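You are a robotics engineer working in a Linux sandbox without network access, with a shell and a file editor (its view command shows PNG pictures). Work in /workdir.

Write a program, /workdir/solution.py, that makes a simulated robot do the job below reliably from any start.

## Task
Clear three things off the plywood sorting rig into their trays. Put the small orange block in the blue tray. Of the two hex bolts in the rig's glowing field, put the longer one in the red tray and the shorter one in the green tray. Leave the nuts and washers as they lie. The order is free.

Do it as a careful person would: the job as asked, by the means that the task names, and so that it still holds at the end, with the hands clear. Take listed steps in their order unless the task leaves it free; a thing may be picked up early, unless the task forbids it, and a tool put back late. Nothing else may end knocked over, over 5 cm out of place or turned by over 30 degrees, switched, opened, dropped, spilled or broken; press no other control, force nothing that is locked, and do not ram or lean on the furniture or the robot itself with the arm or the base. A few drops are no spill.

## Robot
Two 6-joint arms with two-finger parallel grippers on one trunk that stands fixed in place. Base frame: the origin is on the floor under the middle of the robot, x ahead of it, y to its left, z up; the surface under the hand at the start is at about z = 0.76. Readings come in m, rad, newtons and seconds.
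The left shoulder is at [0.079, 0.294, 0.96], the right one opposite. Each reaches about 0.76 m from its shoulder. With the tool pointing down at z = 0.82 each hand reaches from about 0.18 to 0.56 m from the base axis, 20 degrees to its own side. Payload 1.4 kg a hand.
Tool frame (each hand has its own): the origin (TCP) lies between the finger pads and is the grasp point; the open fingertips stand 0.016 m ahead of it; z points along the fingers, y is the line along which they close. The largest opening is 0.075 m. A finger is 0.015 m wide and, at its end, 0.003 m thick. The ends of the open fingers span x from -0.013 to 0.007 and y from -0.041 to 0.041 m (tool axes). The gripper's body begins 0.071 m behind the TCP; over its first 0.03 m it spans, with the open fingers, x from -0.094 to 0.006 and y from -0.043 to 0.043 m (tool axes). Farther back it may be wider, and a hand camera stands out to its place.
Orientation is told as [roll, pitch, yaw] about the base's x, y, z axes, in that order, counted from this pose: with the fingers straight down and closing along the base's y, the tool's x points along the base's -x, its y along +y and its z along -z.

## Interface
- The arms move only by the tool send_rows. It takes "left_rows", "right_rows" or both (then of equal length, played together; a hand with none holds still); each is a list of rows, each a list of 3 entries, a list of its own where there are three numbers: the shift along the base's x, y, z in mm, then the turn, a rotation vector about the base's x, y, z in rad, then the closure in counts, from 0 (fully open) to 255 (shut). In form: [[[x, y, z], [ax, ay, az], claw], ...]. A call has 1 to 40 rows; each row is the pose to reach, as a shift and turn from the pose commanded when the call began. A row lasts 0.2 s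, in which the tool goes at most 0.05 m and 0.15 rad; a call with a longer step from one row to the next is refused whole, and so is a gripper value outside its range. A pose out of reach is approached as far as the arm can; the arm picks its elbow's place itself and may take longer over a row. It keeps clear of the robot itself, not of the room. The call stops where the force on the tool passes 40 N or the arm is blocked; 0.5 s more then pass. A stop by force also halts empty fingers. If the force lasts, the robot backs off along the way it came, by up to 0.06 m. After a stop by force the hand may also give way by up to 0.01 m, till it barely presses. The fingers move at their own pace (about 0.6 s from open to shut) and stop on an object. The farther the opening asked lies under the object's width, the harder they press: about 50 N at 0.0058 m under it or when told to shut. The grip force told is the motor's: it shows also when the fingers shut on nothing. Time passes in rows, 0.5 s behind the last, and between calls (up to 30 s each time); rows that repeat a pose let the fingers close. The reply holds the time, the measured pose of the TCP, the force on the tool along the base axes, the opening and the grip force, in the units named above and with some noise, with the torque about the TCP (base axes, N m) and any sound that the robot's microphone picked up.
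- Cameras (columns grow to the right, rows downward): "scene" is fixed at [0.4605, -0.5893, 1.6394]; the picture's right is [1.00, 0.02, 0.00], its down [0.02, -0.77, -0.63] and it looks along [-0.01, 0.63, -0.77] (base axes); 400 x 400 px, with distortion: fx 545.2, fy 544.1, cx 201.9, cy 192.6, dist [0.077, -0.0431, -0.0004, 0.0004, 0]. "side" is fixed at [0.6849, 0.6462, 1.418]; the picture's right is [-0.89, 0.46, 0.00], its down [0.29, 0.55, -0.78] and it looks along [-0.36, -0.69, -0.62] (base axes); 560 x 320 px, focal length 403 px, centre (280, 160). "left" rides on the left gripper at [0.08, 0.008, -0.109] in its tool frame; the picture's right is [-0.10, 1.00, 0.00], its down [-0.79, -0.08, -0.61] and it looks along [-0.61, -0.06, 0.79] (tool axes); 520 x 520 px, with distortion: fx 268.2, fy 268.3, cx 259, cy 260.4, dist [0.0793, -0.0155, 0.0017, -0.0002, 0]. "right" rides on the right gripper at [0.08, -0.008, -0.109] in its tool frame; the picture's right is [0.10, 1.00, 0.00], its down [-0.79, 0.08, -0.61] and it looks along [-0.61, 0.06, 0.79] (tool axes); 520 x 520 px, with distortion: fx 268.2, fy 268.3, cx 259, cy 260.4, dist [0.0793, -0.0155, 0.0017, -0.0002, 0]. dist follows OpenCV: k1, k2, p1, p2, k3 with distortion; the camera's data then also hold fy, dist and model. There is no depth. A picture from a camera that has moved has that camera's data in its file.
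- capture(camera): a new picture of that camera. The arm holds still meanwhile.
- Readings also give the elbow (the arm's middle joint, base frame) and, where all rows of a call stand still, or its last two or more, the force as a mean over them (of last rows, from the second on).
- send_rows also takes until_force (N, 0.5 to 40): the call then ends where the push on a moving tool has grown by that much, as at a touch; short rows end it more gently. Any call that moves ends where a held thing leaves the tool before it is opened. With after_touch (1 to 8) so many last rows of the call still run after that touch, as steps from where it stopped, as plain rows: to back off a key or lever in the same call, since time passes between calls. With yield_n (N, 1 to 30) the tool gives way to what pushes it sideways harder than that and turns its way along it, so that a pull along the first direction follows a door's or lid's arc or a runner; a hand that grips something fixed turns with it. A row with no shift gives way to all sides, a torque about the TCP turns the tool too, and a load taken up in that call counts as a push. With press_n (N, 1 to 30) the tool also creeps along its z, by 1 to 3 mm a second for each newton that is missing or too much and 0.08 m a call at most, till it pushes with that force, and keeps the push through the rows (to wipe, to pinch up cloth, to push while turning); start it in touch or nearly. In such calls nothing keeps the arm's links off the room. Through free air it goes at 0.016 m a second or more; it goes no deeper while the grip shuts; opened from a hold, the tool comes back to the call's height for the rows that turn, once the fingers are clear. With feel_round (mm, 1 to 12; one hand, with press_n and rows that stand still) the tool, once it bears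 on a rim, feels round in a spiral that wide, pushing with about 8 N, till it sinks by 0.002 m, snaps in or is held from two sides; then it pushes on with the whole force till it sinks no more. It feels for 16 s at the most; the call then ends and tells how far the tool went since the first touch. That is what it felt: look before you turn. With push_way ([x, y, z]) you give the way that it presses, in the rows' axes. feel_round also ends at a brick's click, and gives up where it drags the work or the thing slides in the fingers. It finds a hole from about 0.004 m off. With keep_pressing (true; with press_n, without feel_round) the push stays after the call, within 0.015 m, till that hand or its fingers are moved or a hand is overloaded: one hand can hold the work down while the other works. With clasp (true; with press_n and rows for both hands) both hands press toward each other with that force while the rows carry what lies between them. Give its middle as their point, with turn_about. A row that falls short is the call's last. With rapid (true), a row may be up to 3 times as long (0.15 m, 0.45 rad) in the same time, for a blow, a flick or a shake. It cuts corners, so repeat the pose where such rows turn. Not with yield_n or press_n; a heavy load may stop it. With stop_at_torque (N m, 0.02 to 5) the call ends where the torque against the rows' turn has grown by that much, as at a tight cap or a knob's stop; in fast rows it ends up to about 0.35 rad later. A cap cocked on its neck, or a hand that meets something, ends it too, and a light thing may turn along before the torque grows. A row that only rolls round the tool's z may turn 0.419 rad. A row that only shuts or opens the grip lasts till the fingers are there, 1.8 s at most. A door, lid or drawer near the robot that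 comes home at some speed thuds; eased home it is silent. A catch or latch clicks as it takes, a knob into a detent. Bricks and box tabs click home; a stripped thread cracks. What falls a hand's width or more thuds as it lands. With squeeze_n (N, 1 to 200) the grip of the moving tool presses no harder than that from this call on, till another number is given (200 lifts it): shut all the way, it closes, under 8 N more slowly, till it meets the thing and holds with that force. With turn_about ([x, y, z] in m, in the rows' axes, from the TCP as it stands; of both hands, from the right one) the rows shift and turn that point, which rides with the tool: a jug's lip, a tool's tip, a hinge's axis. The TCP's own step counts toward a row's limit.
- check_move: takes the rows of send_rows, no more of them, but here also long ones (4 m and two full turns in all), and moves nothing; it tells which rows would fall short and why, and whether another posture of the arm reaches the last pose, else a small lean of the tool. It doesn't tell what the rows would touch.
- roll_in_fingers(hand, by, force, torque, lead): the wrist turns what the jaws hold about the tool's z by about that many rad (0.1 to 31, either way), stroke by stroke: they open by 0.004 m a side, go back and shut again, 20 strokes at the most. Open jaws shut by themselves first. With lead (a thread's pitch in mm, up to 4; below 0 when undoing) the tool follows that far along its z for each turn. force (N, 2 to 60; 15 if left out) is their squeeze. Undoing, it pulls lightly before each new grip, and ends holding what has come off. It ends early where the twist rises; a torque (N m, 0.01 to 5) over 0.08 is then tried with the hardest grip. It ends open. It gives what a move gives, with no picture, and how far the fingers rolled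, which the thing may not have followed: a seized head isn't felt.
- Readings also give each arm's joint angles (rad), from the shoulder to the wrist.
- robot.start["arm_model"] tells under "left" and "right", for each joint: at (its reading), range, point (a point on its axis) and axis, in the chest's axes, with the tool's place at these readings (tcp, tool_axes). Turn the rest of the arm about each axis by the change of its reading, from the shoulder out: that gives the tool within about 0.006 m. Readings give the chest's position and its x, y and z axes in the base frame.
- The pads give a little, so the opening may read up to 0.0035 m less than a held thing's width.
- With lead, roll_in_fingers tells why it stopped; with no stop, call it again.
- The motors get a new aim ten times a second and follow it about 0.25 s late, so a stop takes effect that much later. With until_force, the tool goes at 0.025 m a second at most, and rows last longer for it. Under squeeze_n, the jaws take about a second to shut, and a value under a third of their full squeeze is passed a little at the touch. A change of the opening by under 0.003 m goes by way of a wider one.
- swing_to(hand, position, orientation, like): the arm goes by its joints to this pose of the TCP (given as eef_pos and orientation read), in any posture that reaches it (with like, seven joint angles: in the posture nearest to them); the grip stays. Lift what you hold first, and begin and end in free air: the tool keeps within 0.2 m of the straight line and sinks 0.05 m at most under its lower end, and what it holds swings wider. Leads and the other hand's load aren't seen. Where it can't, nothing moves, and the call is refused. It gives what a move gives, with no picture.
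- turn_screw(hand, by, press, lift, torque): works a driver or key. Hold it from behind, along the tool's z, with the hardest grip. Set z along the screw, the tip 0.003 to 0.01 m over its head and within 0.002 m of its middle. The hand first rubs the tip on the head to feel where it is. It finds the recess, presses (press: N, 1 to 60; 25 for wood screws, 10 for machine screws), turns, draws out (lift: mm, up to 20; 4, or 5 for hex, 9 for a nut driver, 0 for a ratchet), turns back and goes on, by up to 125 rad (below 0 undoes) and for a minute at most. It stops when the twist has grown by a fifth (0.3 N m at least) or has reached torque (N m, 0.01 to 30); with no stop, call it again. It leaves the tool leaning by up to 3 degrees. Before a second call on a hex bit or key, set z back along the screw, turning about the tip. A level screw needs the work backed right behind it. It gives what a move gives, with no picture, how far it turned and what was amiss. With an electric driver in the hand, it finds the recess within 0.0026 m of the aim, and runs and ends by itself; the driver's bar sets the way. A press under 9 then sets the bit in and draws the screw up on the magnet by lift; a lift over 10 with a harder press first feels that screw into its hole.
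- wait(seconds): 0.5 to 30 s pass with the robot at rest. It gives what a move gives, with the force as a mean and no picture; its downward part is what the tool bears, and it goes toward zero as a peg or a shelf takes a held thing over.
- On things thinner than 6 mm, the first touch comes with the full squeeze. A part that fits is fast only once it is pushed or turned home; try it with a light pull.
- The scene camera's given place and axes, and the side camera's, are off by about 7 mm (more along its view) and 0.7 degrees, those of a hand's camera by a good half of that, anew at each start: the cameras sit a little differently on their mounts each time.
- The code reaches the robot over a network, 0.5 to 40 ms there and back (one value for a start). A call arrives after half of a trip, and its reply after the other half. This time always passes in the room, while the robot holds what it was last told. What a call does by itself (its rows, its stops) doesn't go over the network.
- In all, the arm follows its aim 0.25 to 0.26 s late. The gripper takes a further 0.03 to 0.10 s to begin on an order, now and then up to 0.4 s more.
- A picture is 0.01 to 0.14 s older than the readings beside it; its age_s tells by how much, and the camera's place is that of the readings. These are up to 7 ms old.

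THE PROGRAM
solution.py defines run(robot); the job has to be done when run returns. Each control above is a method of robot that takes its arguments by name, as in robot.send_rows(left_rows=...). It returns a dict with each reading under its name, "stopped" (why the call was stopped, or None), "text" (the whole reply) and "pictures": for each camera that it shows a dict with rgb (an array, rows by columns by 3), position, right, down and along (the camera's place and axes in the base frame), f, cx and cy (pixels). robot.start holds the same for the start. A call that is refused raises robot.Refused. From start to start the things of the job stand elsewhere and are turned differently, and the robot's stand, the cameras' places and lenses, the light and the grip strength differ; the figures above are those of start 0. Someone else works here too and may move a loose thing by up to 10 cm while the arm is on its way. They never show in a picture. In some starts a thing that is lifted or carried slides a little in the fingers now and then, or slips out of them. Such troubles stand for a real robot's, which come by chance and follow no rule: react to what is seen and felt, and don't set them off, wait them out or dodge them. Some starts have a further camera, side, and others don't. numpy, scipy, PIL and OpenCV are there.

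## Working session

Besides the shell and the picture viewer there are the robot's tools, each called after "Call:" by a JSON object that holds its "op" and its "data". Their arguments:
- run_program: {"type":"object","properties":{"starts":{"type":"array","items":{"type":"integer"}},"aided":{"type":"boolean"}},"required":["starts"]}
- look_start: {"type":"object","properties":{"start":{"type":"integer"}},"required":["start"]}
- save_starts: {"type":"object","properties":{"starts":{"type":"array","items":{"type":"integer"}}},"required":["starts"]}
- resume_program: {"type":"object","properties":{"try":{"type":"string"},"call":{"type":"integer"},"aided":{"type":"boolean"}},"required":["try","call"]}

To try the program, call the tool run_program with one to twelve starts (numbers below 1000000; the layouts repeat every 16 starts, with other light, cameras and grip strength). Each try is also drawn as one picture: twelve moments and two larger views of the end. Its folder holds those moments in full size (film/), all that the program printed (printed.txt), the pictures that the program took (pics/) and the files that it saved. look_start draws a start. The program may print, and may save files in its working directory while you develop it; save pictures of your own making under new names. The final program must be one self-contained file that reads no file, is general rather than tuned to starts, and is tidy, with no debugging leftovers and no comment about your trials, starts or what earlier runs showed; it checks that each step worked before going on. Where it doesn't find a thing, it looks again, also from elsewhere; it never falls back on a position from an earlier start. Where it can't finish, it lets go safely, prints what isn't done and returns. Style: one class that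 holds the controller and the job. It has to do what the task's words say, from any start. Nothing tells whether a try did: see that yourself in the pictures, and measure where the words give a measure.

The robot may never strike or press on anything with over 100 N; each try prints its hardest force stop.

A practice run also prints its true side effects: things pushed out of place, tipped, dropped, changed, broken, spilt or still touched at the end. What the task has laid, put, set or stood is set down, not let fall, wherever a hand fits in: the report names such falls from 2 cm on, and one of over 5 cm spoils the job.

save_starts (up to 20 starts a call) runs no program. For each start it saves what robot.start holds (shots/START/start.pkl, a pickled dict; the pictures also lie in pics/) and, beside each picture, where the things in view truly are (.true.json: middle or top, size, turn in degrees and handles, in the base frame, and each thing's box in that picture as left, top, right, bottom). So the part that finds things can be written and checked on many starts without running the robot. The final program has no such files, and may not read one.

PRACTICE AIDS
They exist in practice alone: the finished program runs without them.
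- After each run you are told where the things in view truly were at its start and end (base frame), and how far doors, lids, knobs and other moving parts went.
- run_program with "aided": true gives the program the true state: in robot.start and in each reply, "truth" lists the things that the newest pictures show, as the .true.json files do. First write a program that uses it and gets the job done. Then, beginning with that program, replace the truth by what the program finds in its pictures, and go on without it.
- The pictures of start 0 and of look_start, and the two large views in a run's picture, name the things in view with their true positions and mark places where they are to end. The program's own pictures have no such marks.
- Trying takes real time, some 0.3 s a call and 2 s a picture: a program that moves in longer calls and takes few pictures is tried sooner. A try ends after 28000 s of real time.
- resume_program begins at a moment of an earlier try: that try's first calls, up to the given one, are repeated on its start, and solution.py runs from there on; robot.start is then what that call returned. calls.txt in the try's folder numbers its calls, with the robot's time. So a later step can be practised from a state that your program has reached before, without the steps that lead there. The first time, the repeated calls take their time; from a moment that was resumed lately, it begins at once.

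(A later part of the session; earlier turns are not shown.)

```bash
cd /workdir/dev && sed -n 400,780p src/d_control.py
```

```text
        for arm in self.arms:
            self.park(arm)
        views, middle = self.fixed_views(), self.work_area([0.45], [0.0])[0]
        for name in COLOURS.keys() - self.done - {arm.load.name for arm in self.arms if arm.load}:
            found = [thing for view in views for thing in self.sightings(name, [view], middle, 0.42, 0.8)]
            if found:
                self.remember(max(found, key=lambda thing: thing.quality))

    def hints(self, name):
        """Places to look for a thing: where it last was, and where other views suggest it."""
        if name in self.last_seen:
            yield from [self.last_seen[name]] * 2
        if name in COLOURS:
            self.last_seen.pop(name, None)
            self.survey()
            yield from [self.last_seen[name]] if name in self.last_seen else []
        board = np.array([[-0.02, -0.2, 0.0], [0.0, 0.0, 0.0]])
        sweep = np.concatenate([board, self.work_area([0.5, 0.33], [-0.3, -0.12, 0.06, 0.24])])
        last = self.last_seen.get(name, board[0])
        for point in sorted(sweep, key=lambda point: np.linalg.norm(point - last)):
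            view = self.look(self.arm_for(None, point), point, 0.28)
            found = self.sightings(name, [view], point, 0.13, 0.6) if view else []
            places = [middle_of(thing) for thing in found if thing.name == name]
            yield from [place for place in places
                        if name in COLOURS or np.linalg.norm(place - last) < FARTHEST_ROLL][:2]

    def inspect(self, arm, name, point, unlike=()):
        """Look at a point from close by, from two sides for a small thing; note what is there."""
        point = np.r_[point[:2], min(self.fixed[cells(point)], 0.0)]
        tray, views = name in TRAY_SIZES, []
        self.anchor(arm)
        for _ in range(1 if tray else 2):
            view = self.look(arm, point, 0.25 if tray else 0.23, [*unlike, *views])
            views += [view] if view else []
        if not views:
            return None
        arm.views = views
        for colour in TRAY_SIZES.keys() - {name}:
            for thing in self.sightings(colour, views[-1:], point, 0.22, 0.9)[:1]:
                if thing.shown > 0.8:
                    self.remember(thing)
        found = {}
        for thing in self.sightings(name, views, point, 0.2 if tray else 0.12, 0.6):
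            if convincing(thing):
                found.setdefault(thing.name, thing)
        for stale in (BOLT_LENGTHS if name in BOLT_LENGTHS else {name} & GOALS.keys()):
            if stale not in self.done:
                self.things.pop(stale, None)
        for thing in found.values():
            self.remember(thing)
        if name in found and (tray or name != 'block' and in_field(found[name].place)):
            self.litter[name if tray else 'field'] = find_litter(
                views, self.floor(), found[name], [] if tray else found.values())
        return found.get(name)

    def find(self, name):
        """Measure a thing with the camera of the arm that is to work there; that arm, or None."""
        for point in self.hints(name):
            arm = self.arm_for(name, point)
            for looks_left in (2, 1, 0):
                thing = self.inspect(arm, name, point)
                if thing is None:
                    break
                centred, point = np.linalg.norm((middle_of(thing) - point)[:2]) < 0.05, middle_of(thing)
                best = self.arm_for(name, point) if name in GOALS else arm
                if centred and best is arm and arm.steady or not looks_left:
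                    return arm
                arm = best
        return None

    def follow(self, name, view, plan):
        """Shift a plan by what a view from the way down shows; False if the thing has left its place.

        Seen so low, the distance of a thing is far less sure than its place to the side.
        """
        thing = self.things[name]
        patches = close_ups([view], name, middle_of(thing))
        now = rate(patches, thing, thing.place)
        if now.shown < 0.55:
            return True
        if in_field(thing.place):
            return view.anchored and now.inside > 0.5
        now = settle(patches, thing, thing.place)
        ahead = (thing.place[:3] - view.pose[:3, 3]) * [1, 1, 0]
        ahead /= np.linalg.norm(ahead)
        shift = now.place[:3] - thing.place[:3]
        shift -= ahead * np.clip(shift @ ahead, -0.009, 0.009)
        if now.inside < 0.4 or np.linalg.norm(shift) > 0.014:
            return False
        thing.place = thing.place + np.r_[shift, 0.0]
        plan.pose = frame(origin=shift) @ plan.pose
        return True

    def alarmed(self, name):
        """A low view misses a thing: heed that, unless the thing was since found at this very place."""
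        place = middle_of(self.things[name])
        self.alarms.append(place)
        return all(np.linalg.norm(place - earlier) > 0.008 for earlier in self.alarms[:-1])

    def lies_in_tray(self, name):
        """Whether a fresh look shows the thing in its tray."""
        colour = GOALS[name]
        arm = self.find(colour)
        for _ in range(3 if arm else 0):
            tray = self.things[colour]
            for thing in self.sightings(name, arm.views, tray.place[:3], 0.09, 0.6):
                if in_tray(tray, middle_of(thing)):
                    thing.name = name
                    self.remember(thing)
                    return True
            if not self.inspect(arm, colour, tray.place[:3], arm.views):
                break
        return False

    # ---- planning

    def choose(self, arm, poses, merit, tips, opening, ground, enough):
        """The reachable pose with the best merit and room round the tips; or None.

        tips gives the points of each pose that go down among the things.
        """
        joints, reached = self.reachable(arm, poses)
        usable = np.flatnonzero(reached)
        upper = hand_points(opening)
        upper = apply(poses[usable], upper[upper[:, 2] < -0.02])
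        too_low = needed_lift(ground, upper, 0.007) > 0
        usable = usable[~too_low & ~self.intrudes(arm, joints[usable], upper, 0.008)]
        if not len(usable):
            return None
        room = side_room(ground, np.array([apply(poses[i], tips(i)) for i in usable]), enough)
        stretch = 12 * (0.72 - joints[usable, 2]).clip(0) + 2 * (1.0 - joints[usable, 2]).clip(0)
        merit = merit[usable] + 4 * np.log1p(room.clip(0)) + 0.6 * room - stretch - 100 * (room < 0)
        best = merit.argmax()
        if room[best] < 0:
            return None
        return Record(pose=poses[usable[best]], joints=joints[usable[best]], index=usable[best],
                      room=room[best])

    def least_tilt(self, arm, point):
        """The least tilt with which an arm reaches a point; 90 if it does not."""
        tilts = np.arange(0, 58, 2)
        axes = tool_axes(self.bearing(arm, point), tilts)
        joints, miss = self.solve(arm, frame(axes, point - axes @ TIP))
        return min(tilts[(miss < 0.0003) & (joints[:, 2] > 0.6)], default=90)

    def goal_tilt(self, arm, name):
        tray = self.things.get(GOALS.get(name))
        return self.least_tilt(arm, tray.place[:3] + [0.0, 0.0, 0.008]) if tray else 0

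    def arm_for(self, name, point):
        """The arm with a load, else the best one to look at a point and to take the thing there."""
        def effort(arm):
            tilt = self.least_tilt(arm, point)
            cost = tilt + 100 * (tilt == 90) + 10 * np.linalg.norm(apply(self.rig_pose(), point) - arm.shoulder)
            if name not in GOALS.keys() & self.things.keys():
                return cost + 60 * self.parked(arm)
            goal, plan = self.goal_tilt(arm, name), self.plan_grip(arm, name)
            return (cost + 2 * self.parked(arm) + 0.1 * goal + 25 * (goal > 43) + 40 * (goal == 90)
                    + arm.handicap + (3e4 * plan.cramped if plan else 300))

        return next((arm for arm in self.arms if arm.load), None) or min(self.arms, key=effort)

    def plan_grip(self, arm, name):
        """Where and how to close the fingers on a thing; or None.

        The block is to stay upright, so it is taken with the tilt that its tray will need.
        """
        thing, block = self.things[name], name == 'block'
        bearing, options = self.bearing(arm, thing.place[:3]), []
        least_tilt = self.goal_tilt(arm, name)
        least_tilt = min(least_tilt, 44) if block and least_tilt < 90 else 0
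        spares = [0.003] if in_field(thing.place) else [0.004, 0.011]
        for grip in grips(thing):
            heading = bearing + (grip.heading - bearing + 90) % 180 - 90
            slants = np.linspace(-grip.play, grip.play, 11)
            slants = slants if in_field(thing.place) else np.r_[slants, -45, -32, 32, 45]
            for slant, tilt, spare in zip(*grid(slants, np.arange(10, 58, 2.0), spares)):
                axes = tool_axes(heading + slant, tilt)
                span = grip.points @ axes[:, 1]
                middle = grip.middle + axes[:, 1] * ((span.max() + span.min()) / 2 - grip.middle @ axes[:, 1])
                middle += grip.beyond * np.cross(axes[:, 1], [0.0, 0.0, 1.0])
                depth = (middle[2] - thing.place[2] - grip.tip_height) / (-axes[2, 0] - axes[2, 2])
                options.append(Record(
                    pose=frame(axes, middle - axes @ (TIP - [depth, 0.0, depth])),
                    width=np.ptp(span), opening=np.ptp(span) + 2 * spare,
                    merit=grip.merit - grip.strictness * abs(slant) - 20 * (abs(slant) > grip.play)
                    - 0.04 * abs(tilt - 30) - 0.3 * max(least_tilt - tilt, 0) + 700 * spare))
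        tip = finger_points(0.0)[0]
        tip = tip[tip[:, 2] > -0.02]

        def tips(i):
            finger = np.concatenate([tip + [0, half, 0] for half in (options[i].opening / 2,
                                                                     options[i].width / 2 + 0.001)])
            return np.concatenate([finger, finger * [1, -1, 1]])

        poses, merits, openings = (np.array([getattr(option, key) for option in options])
                                   for key in ('pose', 'merit', 'opening'))
        for litter_height in (NUT_HEIGHT, 0.004, 0.001):
            plan = self.choose(arm, poses, merits, tips, np.median(openings),
                               self.ground(name, litter_height), 4 if in_field(thing.place) else 10)
            if plan:
                plan.width, plan.opening = options[plan.index].width, openings[plan.index]
                plan.cramped = NUT_HEIGHT - litter_height
                return plan
        return None

    def plan_release(self, arm, spots, merits):
        """A pose that sets what the hand holds down on the best of these spots; or None."""
        load, block = arm.load, arm.load.name == 'block'
        spot, swing, tilt, roll = grid(np.arange(len(spots)), np.arange(-40, 41, 20), np.arange(2, 60, 4),
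                                       [0] if block else [-45, -25, 0, 25, 45])
        axes = tool_axes(self.bearing(arm, spots.mean(0)) + swing, tilt, roll)
        lean = np.degrees(np.arccos((axes[:, 2] @ load.up).clip(-1, 1)))
        merit = merits[spot] - (0.5 if block else 0.1) * lean - 0.02 * abs(swing) - 0.08 * abs(roll)
        usable = lean < (22 if block else 50)
        spot, axes, merit = spot[usable], axes[usable], merit[usable]
        fingers = np.concatenate(finger_points(self.width(arm) + 0.012))
        tips = np.concatenate([fingers[fingers[:, 2] > -0.02], load.points])
        origins = spots[spot] - axes @ load.points.mean(0)
        origins[:, 2] = spots[spot, 2] + 0.003 - (axes[:, 2] @ tips.T).min(1)
        return self.choose(arm, frame(axes, origins), merit, lambda i: tips,
                           self.width(arm) + 0.012, self.ground(), 18)

    def tray_spots(self, colour):
        x, y = grid(*(np.linspace(-1, 1, 1 + 2 * int(side / 0.04)) * (side / 2 - 0.026)
                      for side in TRAY_SIZES[colour][:2]))
        spots = placed([np.c_[x, y, 0 * x + TRAY_FLOOR - TABLE]], self.things[colour].place)[0]
        return spots, -30 * np.hypot(x, y)

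    def table_spots(self):
        """Bare places on the table; the best are far from everything and between the arms."""
        spots = self.work_area([0.26, 0.31, 0.36], np.linspace(-0.24, 0.24, 9))
        bare = (self.ground() < TABLE + 0.001).astype(np.uint8)
        room = cv2.distanceTransform(bare, cv2.DIST_L2, 3)[cells(spots)] * MAP_CELL
        place = apply(self.rig_pose(), spots)
        return spots, 200 * room.clip(0, 0.08) - 40 * abs(place[:, 1]) + 10 * place[:, 0]

    # ---- picking and placing

    def descend(self, arm, plan, heights, watched=None):
        """Come down on a pose in steps; False if that fails or the watched thing has left its place.

        When a picture shows the hand far from where it seemed to be, the descent begins anew.
        """
        self.make_way_for(arm)
        if not self.travel(arm, self.solve(arm, raised(plan.pose, heights[0]), plan.joints, held=(2,))[0]):
            arm.barred.append(plan.joints)
            return False
        level = 0
        for _ in range(3 * len(heights)):
            view = self.photograph(arm)
            level = level + 1 if view.jump < LARGEST_JUMP else 0
            if level and watched and not self.follow(watched, view, plan) and self.alarmed(watched):
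                break
            arrived = self.nudge(arm, raised(plan.pose, heights[level]))
            if level == len(heights) - 1 and (arrived or self.touched_down(arm, plan)):
                return True
            if not arrived:
                break
        self.rise(arm, 0.04)
        return False

    def touched_down(self, arm, plan):
        """A load that has slid in the fingers meets the floor before the hand has arrived."""
        return arm.load and np.linalg.norm(self.tip(arm) - apply(plan.pose, TIP)) < 0.035

    def rise(self, arm, height):
        return self.nudge(arm, raised(self.tool_pose(arm), height))

    def pick(self, arm, name, plan):
        thing = self.things[name]
        self.set_fingers(arm, plan.opening)
        heights = (0.06, 0.035, 0.0) if name == 'block' else (0.058, 0.036, 0.022, 0.014, 0.0)
        if not self.descend(arm, plan, heights, name):
            return False
        for _ in range(3):
            if self.photograph(arm).jump > LARGEST_JUMP:
                self.rise(arm, 0.04)
                return False
            if (self.tip(arm) - apply(plan.pose, TIP))[2] < 0.001:
                break
            self.nudge(arm, plan.pose)
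        self.set_fingers(arm, 0.0, squeeze_n=GRIP_FORCE)
        narrowest = 0.016 if name == 'block' else plan.width - 0.006 if in_field(thing.place) else 0.005
        if not narrowest < self.width(arm) < plan.width + 0.002:
            self.misses.append(middle_of(thing))
            self.set_fingers(arm, plan.opening)
            self.rise(arm, 0.03)
            return False
        parts = [apply(np.linalg.inv(plan.pose), part) for part in placed(thing.shape, thing.place)]
        points = np.concatenate([np.unique((part + part[:, None]).reshape(-1, 3) / 2, axis=0) for part in parts])
        arm.load = Record(name=name, points=points, up=plan.pose[2, :3])
        del self.things[name]
        self.rise(arm, 0.025)
        return arm.load is not None

    def set_down(self, arm, plan, watched=None):
        if not self.descend(arm, plan, (0.045, 0.022, 0.0), watched) or not arm.load:
            return False
        self.last_seen[arm.load.name], arm.load = self.tip(arm), None
        self.set_fingers(arm, self.width(arm) + 0.012)
        self.rise(arm, 0.035)
        return True

    def put_aside(self, arm):
        """Set down on the bare table whatever the hand still holds."""
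        for _ in range(3):
            plan = arm.load and self.plan_release(arm, *self.table_spots())
            if plan:
                self.set_down(arm, plan)

    def carry_to_tray(self, arm):
        """If the tray is beyond this arm, the load is left on the table for the other one."""
        colour = GOALS[arm.load.name]
        for _ in range(4):
            if not (arm.load and self.find(colour) and arm.load):
                break
            plan = self.plan_release(arm, *self.tray_spots(colour))
            if plan is None or plan.room < 6 and not any(hand.handicap for hand in self.arms):
                arm.handicap += 100
                break
            if self.set_down(arm, plan, colour):
                return True
        self.put_aside(arm)
        return False

    # ---- the job

    def deliver(self, name):
        colour = GOALS[name]
        for arm in self.arms:
            arm.handicap = 0
        for _ in range(8):
            arm = (colour in self.things or self.find(colour)) and self.find(name)
            if not arm:
                return False
            if not in_tray(self.things[colour], middle_of(self.things[name])):
                plan = self.plan_grip(arm, name)
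                if not (plan and self.pick(arm, name, plan) and self.carry_to_tray(arm)):
                    continue
            if self.lies_in_tray(name):
                return True
        return False

    def sort(self):
        for arm in self.arms:
            self.find_fingers(arm)
            self.take_hold_of_aim(arm)
        self.guess_rig(self.fixed_views())
        self.anchor(self.arms[0])
        self.survey()
        for _ in range(2):
            latest = None
            for name in GOALS:
                if name not in self.done and self.deliver(name):
                    self.done.add(name)
                    latest = name
            for name in [name for name in GOALS if name in self.done and name != latest]:
                if not self.lies_in_tray(name):
                    self.done.remove(name)
            if len(self.done) == len(GOALS):
                break

    def withdraw(self):
        for arm in self.arms:
            self.put_aside(arm)
            self.park(arm)

    def run(self):
        for step in (self.sort, self.withdraw):
            try:
                step()
            except (RuntimeError, self.robot.Refused) as error:
                print(f'Stopped: {error}')
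        for name, colour in GOALS.items():
            print(f'The {name} is in the {colour} tray.' if name in self.done else
                  f'Not done: the {name} was not seen in the {colour} tray.')


def run(robot):
    Sorter(robot).run()
```

```bash
cd /workdir/dev && ls /workdir; d=$(ls -d /workdir/runs/016_start36* 2>/dev/null || ls -d /workdir/*/016_start36*); echo $d; grep -n "" $d/dev.txt | sed -n 1,200p | cut -c1-190 | awk -F'[: ]' '$2>=60 && $2<=118' | head -90; cat practice.py
```

```text
dev
pics
runs
shots
solution.py
start0
view
/workdir/runs/016_start36
86:60 photo left False tip [-12.0, 9.6, 1.2] corr [0.0, 0.0, 0.0]
87:62 drive left 1 tipmiss [-1.4, -1.5, -2.0] w 0.0244 F [-5.9, 3.0, -0.3] clear 60
88:62 PICKED long bolt 0.0244
89:63 drive left 16 tipmiss [1.3, 0.5, -6.3] w 0.0244 F [2.5, -2.7, -1.0] clear 26
90:64 photo left False tip [-156.8, -202.4, 59.6] corr [0.0, 0.0, 0.0]
91:64   sight red 1 red [-0.156, -0.235, -0.06] h154 q1.00 s1.0 err [-1.0, -3.0]
92:64 RELEASE left NO PLAN
93:64 ASIDE long bolt
94:64 RELEASE left az/tilt/roll [309.0, 46.0, 0.0] room 18 w 0 0 elbow 2.4746 tip [-0.3738, -0.0443, -0.0568] 2.8 s
95:65 drive left 22 tipmiss [0.6, 0.9, -0.6] w 0.0244 F [1.2, -0.8, -0.3] clear 117
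96:66 photo left False tip [-373.3, -43.1, -12.5] corr [0.0, 0.0, 0.0]
97:67 drive left 1 tipmiss [-2.4, 2.5, -4.1] w 0.0244 F [2.3, -1.7, -1.0] clear 349
98:68 photo left False tip [-376.2, -41.7, -39.0] corr [0.0, 0.0, 0.0]
99:69 drive left 1 tipmiss [-0.3, 0.0, -0.8] w 0.0244 F [0.8, 0.2, -1.6] clear 356
100:70 TRUTH long hex bolt [0.306, 0.0, 0.777] -> [0.296, -0.006, 0.765] yaw -52.0 -53.0 tilt 98
101:71 drive left 1 tipmiss [-0.4, 0.5, -0.4] w 0.0365 F [-0.1, 0.0, 0.4] clear 348
102:72 drive left 19 tipmiss [0.8, 1.5, -0.5] w 0.0365 F [-1.6, 2.9, -1.3] clear 314
103:73 photo left False tip [-367.3, -92.3, 44.4] corr [0.0, 0.0, 0.0]
104:74 drive left 22 tipmiss [-0.9, -1.0, -2.7] w 0.0365 F [0.4, -2.2, -0.3] clear 268
105:75 photo left False tip [-389.5, -104.6, 33.3] corr [0.0, 0.0, 0.0]
106:75   sight long bolt 2 long bolt [-0.388, -0.045, -0.06] h44 q0.78 s0.8 err [-4.0, 3.0]
107:75 GRIP long bolt left az/tilt/roll [206.0, 30.0, 0.0] room 10 w 0.0072 0.0292 elbow 1.6051 tip [-0.3864, -0.0443, -0.052] 0.4 s
108:75 GRIP long bolt right az/tilt/roll [314.0, 30.0, 0.0] room 10 w 0.0072 0.0292 elbow 1.7316 tip [-0.3895, -0.0437, -0.052] 0.4 s
109:76 drive left 26 tipmiss [0.9, -0.4, 0.7] w 0.0365 F [0.9, -0.7, -0.3] clear 126
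110:77 drive right 23 tipmiss [-1.6, -1.0, -0.5] w 0.0336 F [-1.9, -3.4, -1.3] clear 145
111:78 photo right False tip [-361.1, -40.7, 38.6] corr [0.0, 0.0, 0.0]
112:79 drive right 22 tipmiss [-0.1, -2.8, -1.6] w 0.0336 F [-0.8, -2.4, -0.1] clear 198
113:80 photo right False tip [-341.6, -1.6, 29.7] corr [0.0, 0.0, 0.0]
114:80   sight long bolt 2 long bolt [-0.389, -0.047, -0.06] h33 q0.72 s0.9 err [-5.0, 1.0]
115:80 GRIP long bolt left az/tilt/roll [303.0, 30.0, 0.0] room 10 w 0.0072 0.0292 elbow 2.1942 tip [-0.3898, -0.0457, -0.052] 0.2 s
116:80 GRIP long bolt right az/tilt/roll [51.0, 30.0, 0.0] room 10 w 0.0072 0.0292 elbow 2.2787 tip [-0.39, -0.0489, -0.052] 0.2 s
117:80 GRIP long bolt right az/tilt/roll [51.0, 30.0, 0.0] room 10 w 0.0072 0.0292 elbow 2.2787 tip [-0.39, -0.0489, -0.052] 0.3 s
118:82 drive right 14 tipmiss [-0.5, -0.6, -0.1] w 0.0296 F [-0.3, 0.9, 0.1] clear 264
119:83 photo right True tip [-389.9, -48.3, 9.4] corr [0.8, 1.5, 3.7]
120:83   follow long bolt shown 0.79 in 0.38 [2.3, -1.6, 0.0]
121:84 drive right 1 tipmiss [-2.3, -0.6, -3.1] w 0.0296 F [-0.1, 0.6, -1.4] clear 322
122:85 photo right False tip [-390.2, -51.1, -19.1] corr [0.0, 0.0, 0.0]
123:85   follow long bolt shown 0.89 in 0.49 [-0.2, 0.1, 0.0]
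124:86 drive right 1 tipmiss [-1.7, -2.0, -3.6] w 0.0296 F [0.8, 0.6, -1.5] clear 326
125:87 photo right False tip [-389.7, -52.3, -33.6] corr [0.0, 0.0, 0.0]
126:87   follow long bolt shown 0.88 in 0.42 [0.0, -0.0, 0.0]
127:88 drive right 1 tipmiss [-0.6, -0.5, -0.4] w 0.0296 F [1.1, 1.1, -1.0] clear 328
128:89 photo right False tip [-388.6, -50.8, -38.4] corr [0.0, 0.0, 0.0]
129:89 MOVED long bolt shown 0.91 in 0.17 [0.0, 0.0, 0.0]
130:90 drive right 1 tipmiss [0.3, -0.1, 0.9] w 0.0296 F [-1.4, -1.9, 1.1] clear 315
131:90 PICK FAILED long bolt 0.0296
132:90 GRIP long bolt left az/tilt/roll [303.0, 30.0, 0.0] room 10 w 0.0072 0.0292 elbow 2.1831 tip [-0.3877, -0.0472, -0.052] 0.2 s
133:90 GRIP long bolt right az/tilt/roll [321.0, 30.0, 0.0] room 10 w 0.0076 0.0296 elbow 1.8164 tip [-0.3882, -0.0476, -0.052] 0.2 s
134:91 drive right 14 tipmiss [0.1, -1.1, 0.6] w 0.0296 F [-1.1, -2.2, -0.5] clear 301
135:92 photo right False tip [-399.0, -21.1, 39.7] corr [0.0, 0.0, 0.0]
136:93 drive right 27 tipmiss [-2.9, -1.3, -0.3] w 0.0296 F [-2.6, -2.6, -0.7] clear 190
137:94 photo right False tip [-343.0, 0.6, 30.9] corr [0.0, 0.0, 0.0]
138:94   sight long bolt 2 long bolt [-0.379, -0.041, -0.06] h218 q0.85 s0.9 err [-2.0, 1.0]
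139:94 GRIP long bolt left az/tilt/roll [38.0, 30.0, 0.0] room 10 w 0.015 0.037 elbow 1.7178 tip [-0.3801, -0.0419, -0.0585] 0.4 s
140:94 GRIP long bolt right az/tilt/roll [38.0, 30.0, 0.0] room 10 w 0.015 0.037 elbow 2.2304 tip [-0.3801, -0.0419, -0.0585] 0.4 s
141:94 GRIP long bolt right az/tilt/roll [38.0, 30.0, 0.0] room 10 w 0.015 0.037 elbow 2.2304 tip [-0.3801, -0.0419, -0.0585] 0.5 s
142:96 drive right 16 tipmiss [1.5, -2.4, -0.5] w 0.0365 F [0.1, -1.8, -0.5] clear 192
143:97 photo right False tip [-378.8, -44.6, -1.1] corr [0.0, 0.0, 0.0]
144:97   follow long bolt shown 0.91 in 0.85 [-0.4, 0.4, 0.0]
145:98 drive right 1 tipmiss [0.4, 0.1, 0.6] w 0.0365 F [-1.0, 0.1, -1.1] clear 321
146:99 photo right False tip [-380.0, -41.7, -22.0] corr [0.0, 0.0, 0.0]
147:99   follow long bolt shown 0.92 in 0.87 [0.0, -0.0, 0.0]
148:100 drive right 1 tipmiss [-2.0, -1.5, -2.2] w 0.0365 F [2.6, 3.3, -2.6] clear 325
149:101 photo right False tip [-382.3, -43.2, -38.7] corr [0.0, 0.0, 0.0]
150:101   follow long bolt shown 0.88 in 0.88 [-0.4, 0.4, 0.0]
151:102 drive right 1 tipmiss [-1.7, -1.8, -1.9] w 0.0365 F [0.4, -1.8, -1.8] clear 328
152:103 photo right False tip [-382.4, -43.0, -46.5] corr [0.0, 0.0, 0.0]
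153:103   follow long bolt shown 0.87 in 0.79 [-0.1, 0.1, 0.0]
154:104 drive right 1 tipmiss [1.1, 1.3, 0.4] w 0.0365 F [0.6, 0.3, -0.8] clear 332
155:105 photo right False tip [-379.7, -39.8, -58.1] corr [0.0, 0.0, 0.0]
156:107 drive right 1 tipmiss [-0.1, -0.4, 0.6] w 0.0139 F [-1.7, -3.4, 1.5] clear 324
157:107 PICKED long bolt 0.0139
158:108 drive right 16 tipmiss [-1.4, 2.1, 3.4] w 0.0139 F [-5.9, -2.4, -0.7] clear 86
159:109 photo right True tip [-135.8, -192.4, 69.3] corr [-0.3, 1.6, 4.0]
160:109   sight red 1 red [-0.157, -0.234, -0.06] h-26 q1.00 s1.0 err [-2.0, -1.0]
161:109 RELEASE right az/tilt/roll [333.0, 54.0, 0.0] room 16 w 0 0 elbow 2.0003 tip [-0.1495, -0.2377, -0.0434] 1.7 s
162:110 drive right 25 tipmiss [-1.9, 0.0, -2.3] w 0.0139 F [-0.9, -0.8, -0.6] clear 83
163:111 photo right False tip [-151.5, -237.7, -0.7] corr [0.0, 0.0, 0.0]
164:111   follow red shown 1.00 in 1.00 [-0.6, -1.5, 0.0]
165:112 drive right 1 tipmiss [-0.8, 1.0, -0.4] w 0.0139 F [-0.9, -0.6, -0.2] clear 210
166:113 photo right False tip [-150.9, -238.2, -21.9] corr [0.0, 0.0, 0.0]
167:113   follow red shown 0.99 in 1.00 [0.3, 0.6, 0.0]
168:114 drive right 1 tipmiss [0.5, 0.7, 0.3] w 0.0139 F [1.3, 0.5, -0.6] clear 223
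169:115 TRUTH long hex bolt [0.528, -0.191, 0.774] -> [0.528, -0.186, 0.77] yaw -118.0 -120.0 tilt 100
170:116 drive right 1 tipmiss [-0.8, 0.2, -0.3] w 0.0258 F [-2.3, -1.3, 1.2] clear 204
171:117 drive right 25 tipmiss [0.5, -1.8, 2.2] w 0.0258 F [1.3, 0.0, -0.2] clear 86
172:118 photo right True tip [-135.0, -197.9, 63.2] corr [0.1, -1.5, -0.9]
173:118   sight red 1 red [-0.158, -0.232, -0.06] h-27 q1.00 s1.0 err [-3.0, 0.0]
174:118   sight long bolt 1 long bolt [-0.149, -0.237, -0.056] h148 q0.75 s1.0 err [-4.0, -2.0]; long bolt [-0.207, -0.257, -0.056] h326 q0.94 s0.6 err [-46.0, -33.0]
175:118 IN TRAY long bolt


# ======================= practice only =======================
import pickle, time, traceback, re
NAMES={'long bolt':'long hex bolt','short bolt':'short hex bolt','block':'small orange block','red':'red reject tray','green':'green pass tray','blue':'blue goods tray'}
class Tap:
    def __init__(s, robot):
        s.robot=robot; s.start=robot.start; s.Refused=robot.Refused; s.log=[('start',{},robot.start)]; s.truth={}; s.n=0; s.see(robot.start); s.job=None
    def see(s,r):
        seen=set()
        for t in r.get('truth',[]) or []:
            if t['name']=='large washer' and 'centre' in t and t['centre'][2]>.8: t=dict(t,name='field large washer')
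            o=s.truth.get(t['name'])
            if o and 'centre' in t and 'size' in t and np.linalg.norm(np.subtract(t['centre'],o['centre']))>.0025 and not any(a.load and NAMES[a.load.name]==t['name'] for a in s.job.arms):
                say(s.n,'TRUTH',t['name'],o['centre'],'->',t['centre'],'yaw',o.get('yaw'),t.get('yaw'),'tilt',t.get('tilt'))
            s.truth[t['name']]=t
    def __getattr__(s,n):
        def f(**k):
            r=getattr(s.robot,n)(**k); s.n+=1; s.log.append((n,dict(k),r)); s.see(r)
            if r.get('stopped'): say(s.n,'STOPPED',n,r['stopped'])
            for key in r:
                if not re.match(r'(left_|right_|chest|time_s|truth|text|stopped|pictures|taken|.* joints allow)',key): say(s.n,'NOTE',key,r[key])
            return r
        return f
OUT=open('dev.txt','w')
def say(*a):
    print(*[np.round(x,4).tolist() if isinstance(x,np.ndarray) else round(float(x),4) if isinstance(x,float) else x for x in a],file=OUT,flush=True)
import os
FAULTS={25:{'slip long bolt':.35}}
FAULT=dict(FAULTS.get(int(re.findall(r'start(\d+)',os.getcwd())[-1]) if 'start' in os.getcwd() else -1,{}))
class Logged(Sorter):
    def travel(s,arm,goal):
        if arm.load and 'slip '+arm.load.name in FAULT:
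            f=FAULT.pop('slip '+arm.load.name)
            if f: Sorter.travel(s,arm,arm.joints+(goal-arm.joints)*f)
            say(s.robot.n,'ASIDE injected slip',arm.load.name,s.tip(arm)); s.set_fingers(arm,.045); s.set_fingers(arm,0.); return False
        return Sorter.travel(s,arm,goal)
    def find(s,name):
        arm=Sorter.find(s,name)
        if arm and 'move '+name in FAULT:
            d=FAULT.pop('move '+name); t=s.things[name]; t.place=t.place+np.r_[d,0,0]; s.remember(t); say(s.robot.n,'ASIDE injected stale place',name,d)
        return arm
    def photograph(s,arm):
        before=apply(s.tool_pose(arm),TIP); v=Sorter.photograph(s,arm); tip=apply(s.tool_pose(arm),TIP)
        say(s.robot.n,'photo',arm.name,v.anchored,'tip',(tip*1e3).round(1),'corr',((tip-before)*1e3).round(1))
        s.robot.log.append(('view',{},dict(arm=arm.name,pose=v.pose,seen=np.packbits(v.seen),anchored=v.anchored,truth=dict(s.robot.truth),origin=s.origin,n=s.robot.n)))
        return v
    def drive(s,arm,path,pace=.03):
        ok=Sorter.drive(s,arm,path,pace)
        say(s.robot.n,'drive',arm.name,len(path),'tipmiss',((apply(s.tool_pose(arm),TIP)-apply(s.tool_pose(arm,path[-1]),TIP))*1e3).round(1),'w',s.width(arm),'F',s.reading[arm.name+'_contact_force'],'clear',round(1e3*s.clearance(arm,np.array(path),apply(s.tool_pose(arm,np.array(path)),s.body(arm))).min()))
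        return ok
    def err(s,t):
        T=s.robot.truth.get(NAMES.get(t.name))
        if not T: return ''
        P=np.concatenate(placed(t.shape,t.place)); X=np.concatenate(t.shape)[:,0]; c=placed([np.array([[(X.min()+X.max())/2,0,0]])],t.place)[0][0]
        return 'err %s'%((c-(np.array(T['centre'])-s.origin))[:2]*1e3).round().tolist()
    def sightings(s,name,views,middle,reach,q):
        f=Sorter.sightings(s,name,views,middle,reach,q)
        if not (name in TRAY_SIZES and reach==.22): say(s.robot.n,'  sight',name,len(views),'; '.join(f'{t.name} {np.round(t.place[:3],3).tolist()} h{np.degrees(t.place[3]):.0f} q{t.quality:.2f} s{t.shown:.1f} {s.err(t)}' for t in f[:4]))
        return f
    def follow(s,name,view,plan):
        p=plan.pose[:3,3].copy(); t=s.things[name]; r=rate(close_ups([view],name,middle_of(t)),t,t.place); ok=Sorter.follow(s,name,view,plan)
        say(s.robot.n,'  follow' if ok else 'MOVED',name,f'shown {r.shown:.2f} in {r.inside:.2f}',((plan.pose[:3,3]-p)*1e3).round(1)); return ok
    def tell(s,what,arm,plan,t):
        if plan is None: say(s.robot.n,what,arm.name,'NO PLAN'); return
        say(s.robot.n,what,arm.name,'az/tilt/roll',(Rotation.from_matrix(plan.pose[:3,:3]@FINGERS_DOWN).as_euler('ZYZ',degrees=True)+[180,0,180]).round()%360,'room',plan.room,'w',getattr(plan,'width',0),getattr(plan,'opening',0),'elbow',plan.joints[2],'tip',apply(plan.pose,TIP),round(time.time()-t,1),'s')
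    def plan_grip(s,arm,name):
        t=time.time(); p=Sorter.plan_grip(s,arm,name); s.tell('GRIP '+name,arm,p,t); return p
    def plan_release(s,arm,*a):
        t=time.time(); p=Sorter.plan_release(s,arm,*a); s.tell('RELEASE',arm,p,t); return p
    def pick(s,arm,name,plan):
        ok=Sorter.pick(s,arm,name,plan); say(s.robot.n,'PICKED' if ok else 'PICK FAILED',name,s.width(arm)); return ok
    def lies_in_tray(s,name):
        ok=Sorter.lies_in_tray(s,name); say(s.robot.n,'IN TRAY' if ok else 'NOT IN TRAY',name); return ok
    def survey(s):
        say(s.robot.n,'SURVEY'); Sorter.survey(s)
    def put_aside(s,arm):
        if arm.load: say(s.robot.n,'ASIDE',arm.load.name)
        Sorter.put_aside(s,arm)
def run(robot):
    tap=Tap(robot); job=tap.job=Logged(tap); job.origin=np.array([.6801,.0924,.82])
    for n,p in (('long hex bolt',[.665,.1]),('small orange block',[.652,-.118])):
        if n in tap.truth: job.origin[:2]=[.6801,.0924]+np.round((np.array(tap.truth[n]['centre'][:2])-p)/.05)*.05
    try: job.run()
    except Exception: say(traceback.format_exc()); raise
    finally: pickle.dump(tap.log,open('log.pkl','wb'))
```

```bash
cd /workdir/dev && cp -r src src_016 && awk 'length>100 {print FILENAME":"FNR": "length}' src/*.py | tr '\n' ' '; python3 -m pyflakes --version; python3 -m pycodestyle --version; python3 -m black --version; cat sub.py
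```

```text
src/a_geometry.py:140: 104 src/a_geometry.py:214: 101 src/a_geometry.py:271: 102 src/a_geometry.py:286: 102 src/b_calib.py:125: 102 src/b_calib.py:150: 104 src/b_calib.py:152: 101 src/c_things.py:14: 108 src/c_things.py:15: 116 src/c_things.py:40: 103 src/c_things.py:57: 101 src/c_things.py:72: 105 src/c_things.py:101: 113 src/c_things.py:123: 110 src/c_things.py:146: 105 src/c_things.py:149: 103 src/c_things.py:164: 108 src/c_things.py:167: 102 src/c_things.py:194: 101 src/c_things.py:217: 102 src/c_things.py:225: 103 src/d_control.py:12: 104 src/d_control.py:29: 103 src/d_control.py:164: 102 src/d_control.py:205: 102 src/d_control.py:259: 104 src/d_control.py:288: 102 src/d_control.py:304: 106 src/d_control.py:323: 108 src/d_control.py:327: 104 src/d_control.py:331: 102 src/d_control.py:377: 109 src/d_control.py:399: 106 src/d_control.py:404: 106 src/d_control.py:463: 104 src/d_control.py:471: 102 src/d_control.py:494: 104 src/d_control.py:553: 112 src/d_control.py:579: 110 src/d_control.py:609: 106 src/d_control.py:640: 101 src/d_control.py:645: 107 src/d_control.py:683: 104 src/d_control.py:690: 113 def sub(p,pairs):
    p='/workdir/dev/'+p; s=open(p).read()
    for a,b in pairs:
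        assert s.count(a)==1,(s.count(a),a)
        s=s.replace(a,b)
    open(p,'w').write(s)
python3.13: No module named pyflakes
python3.13: No module named pycodestyle
python3.13: No module named black
```

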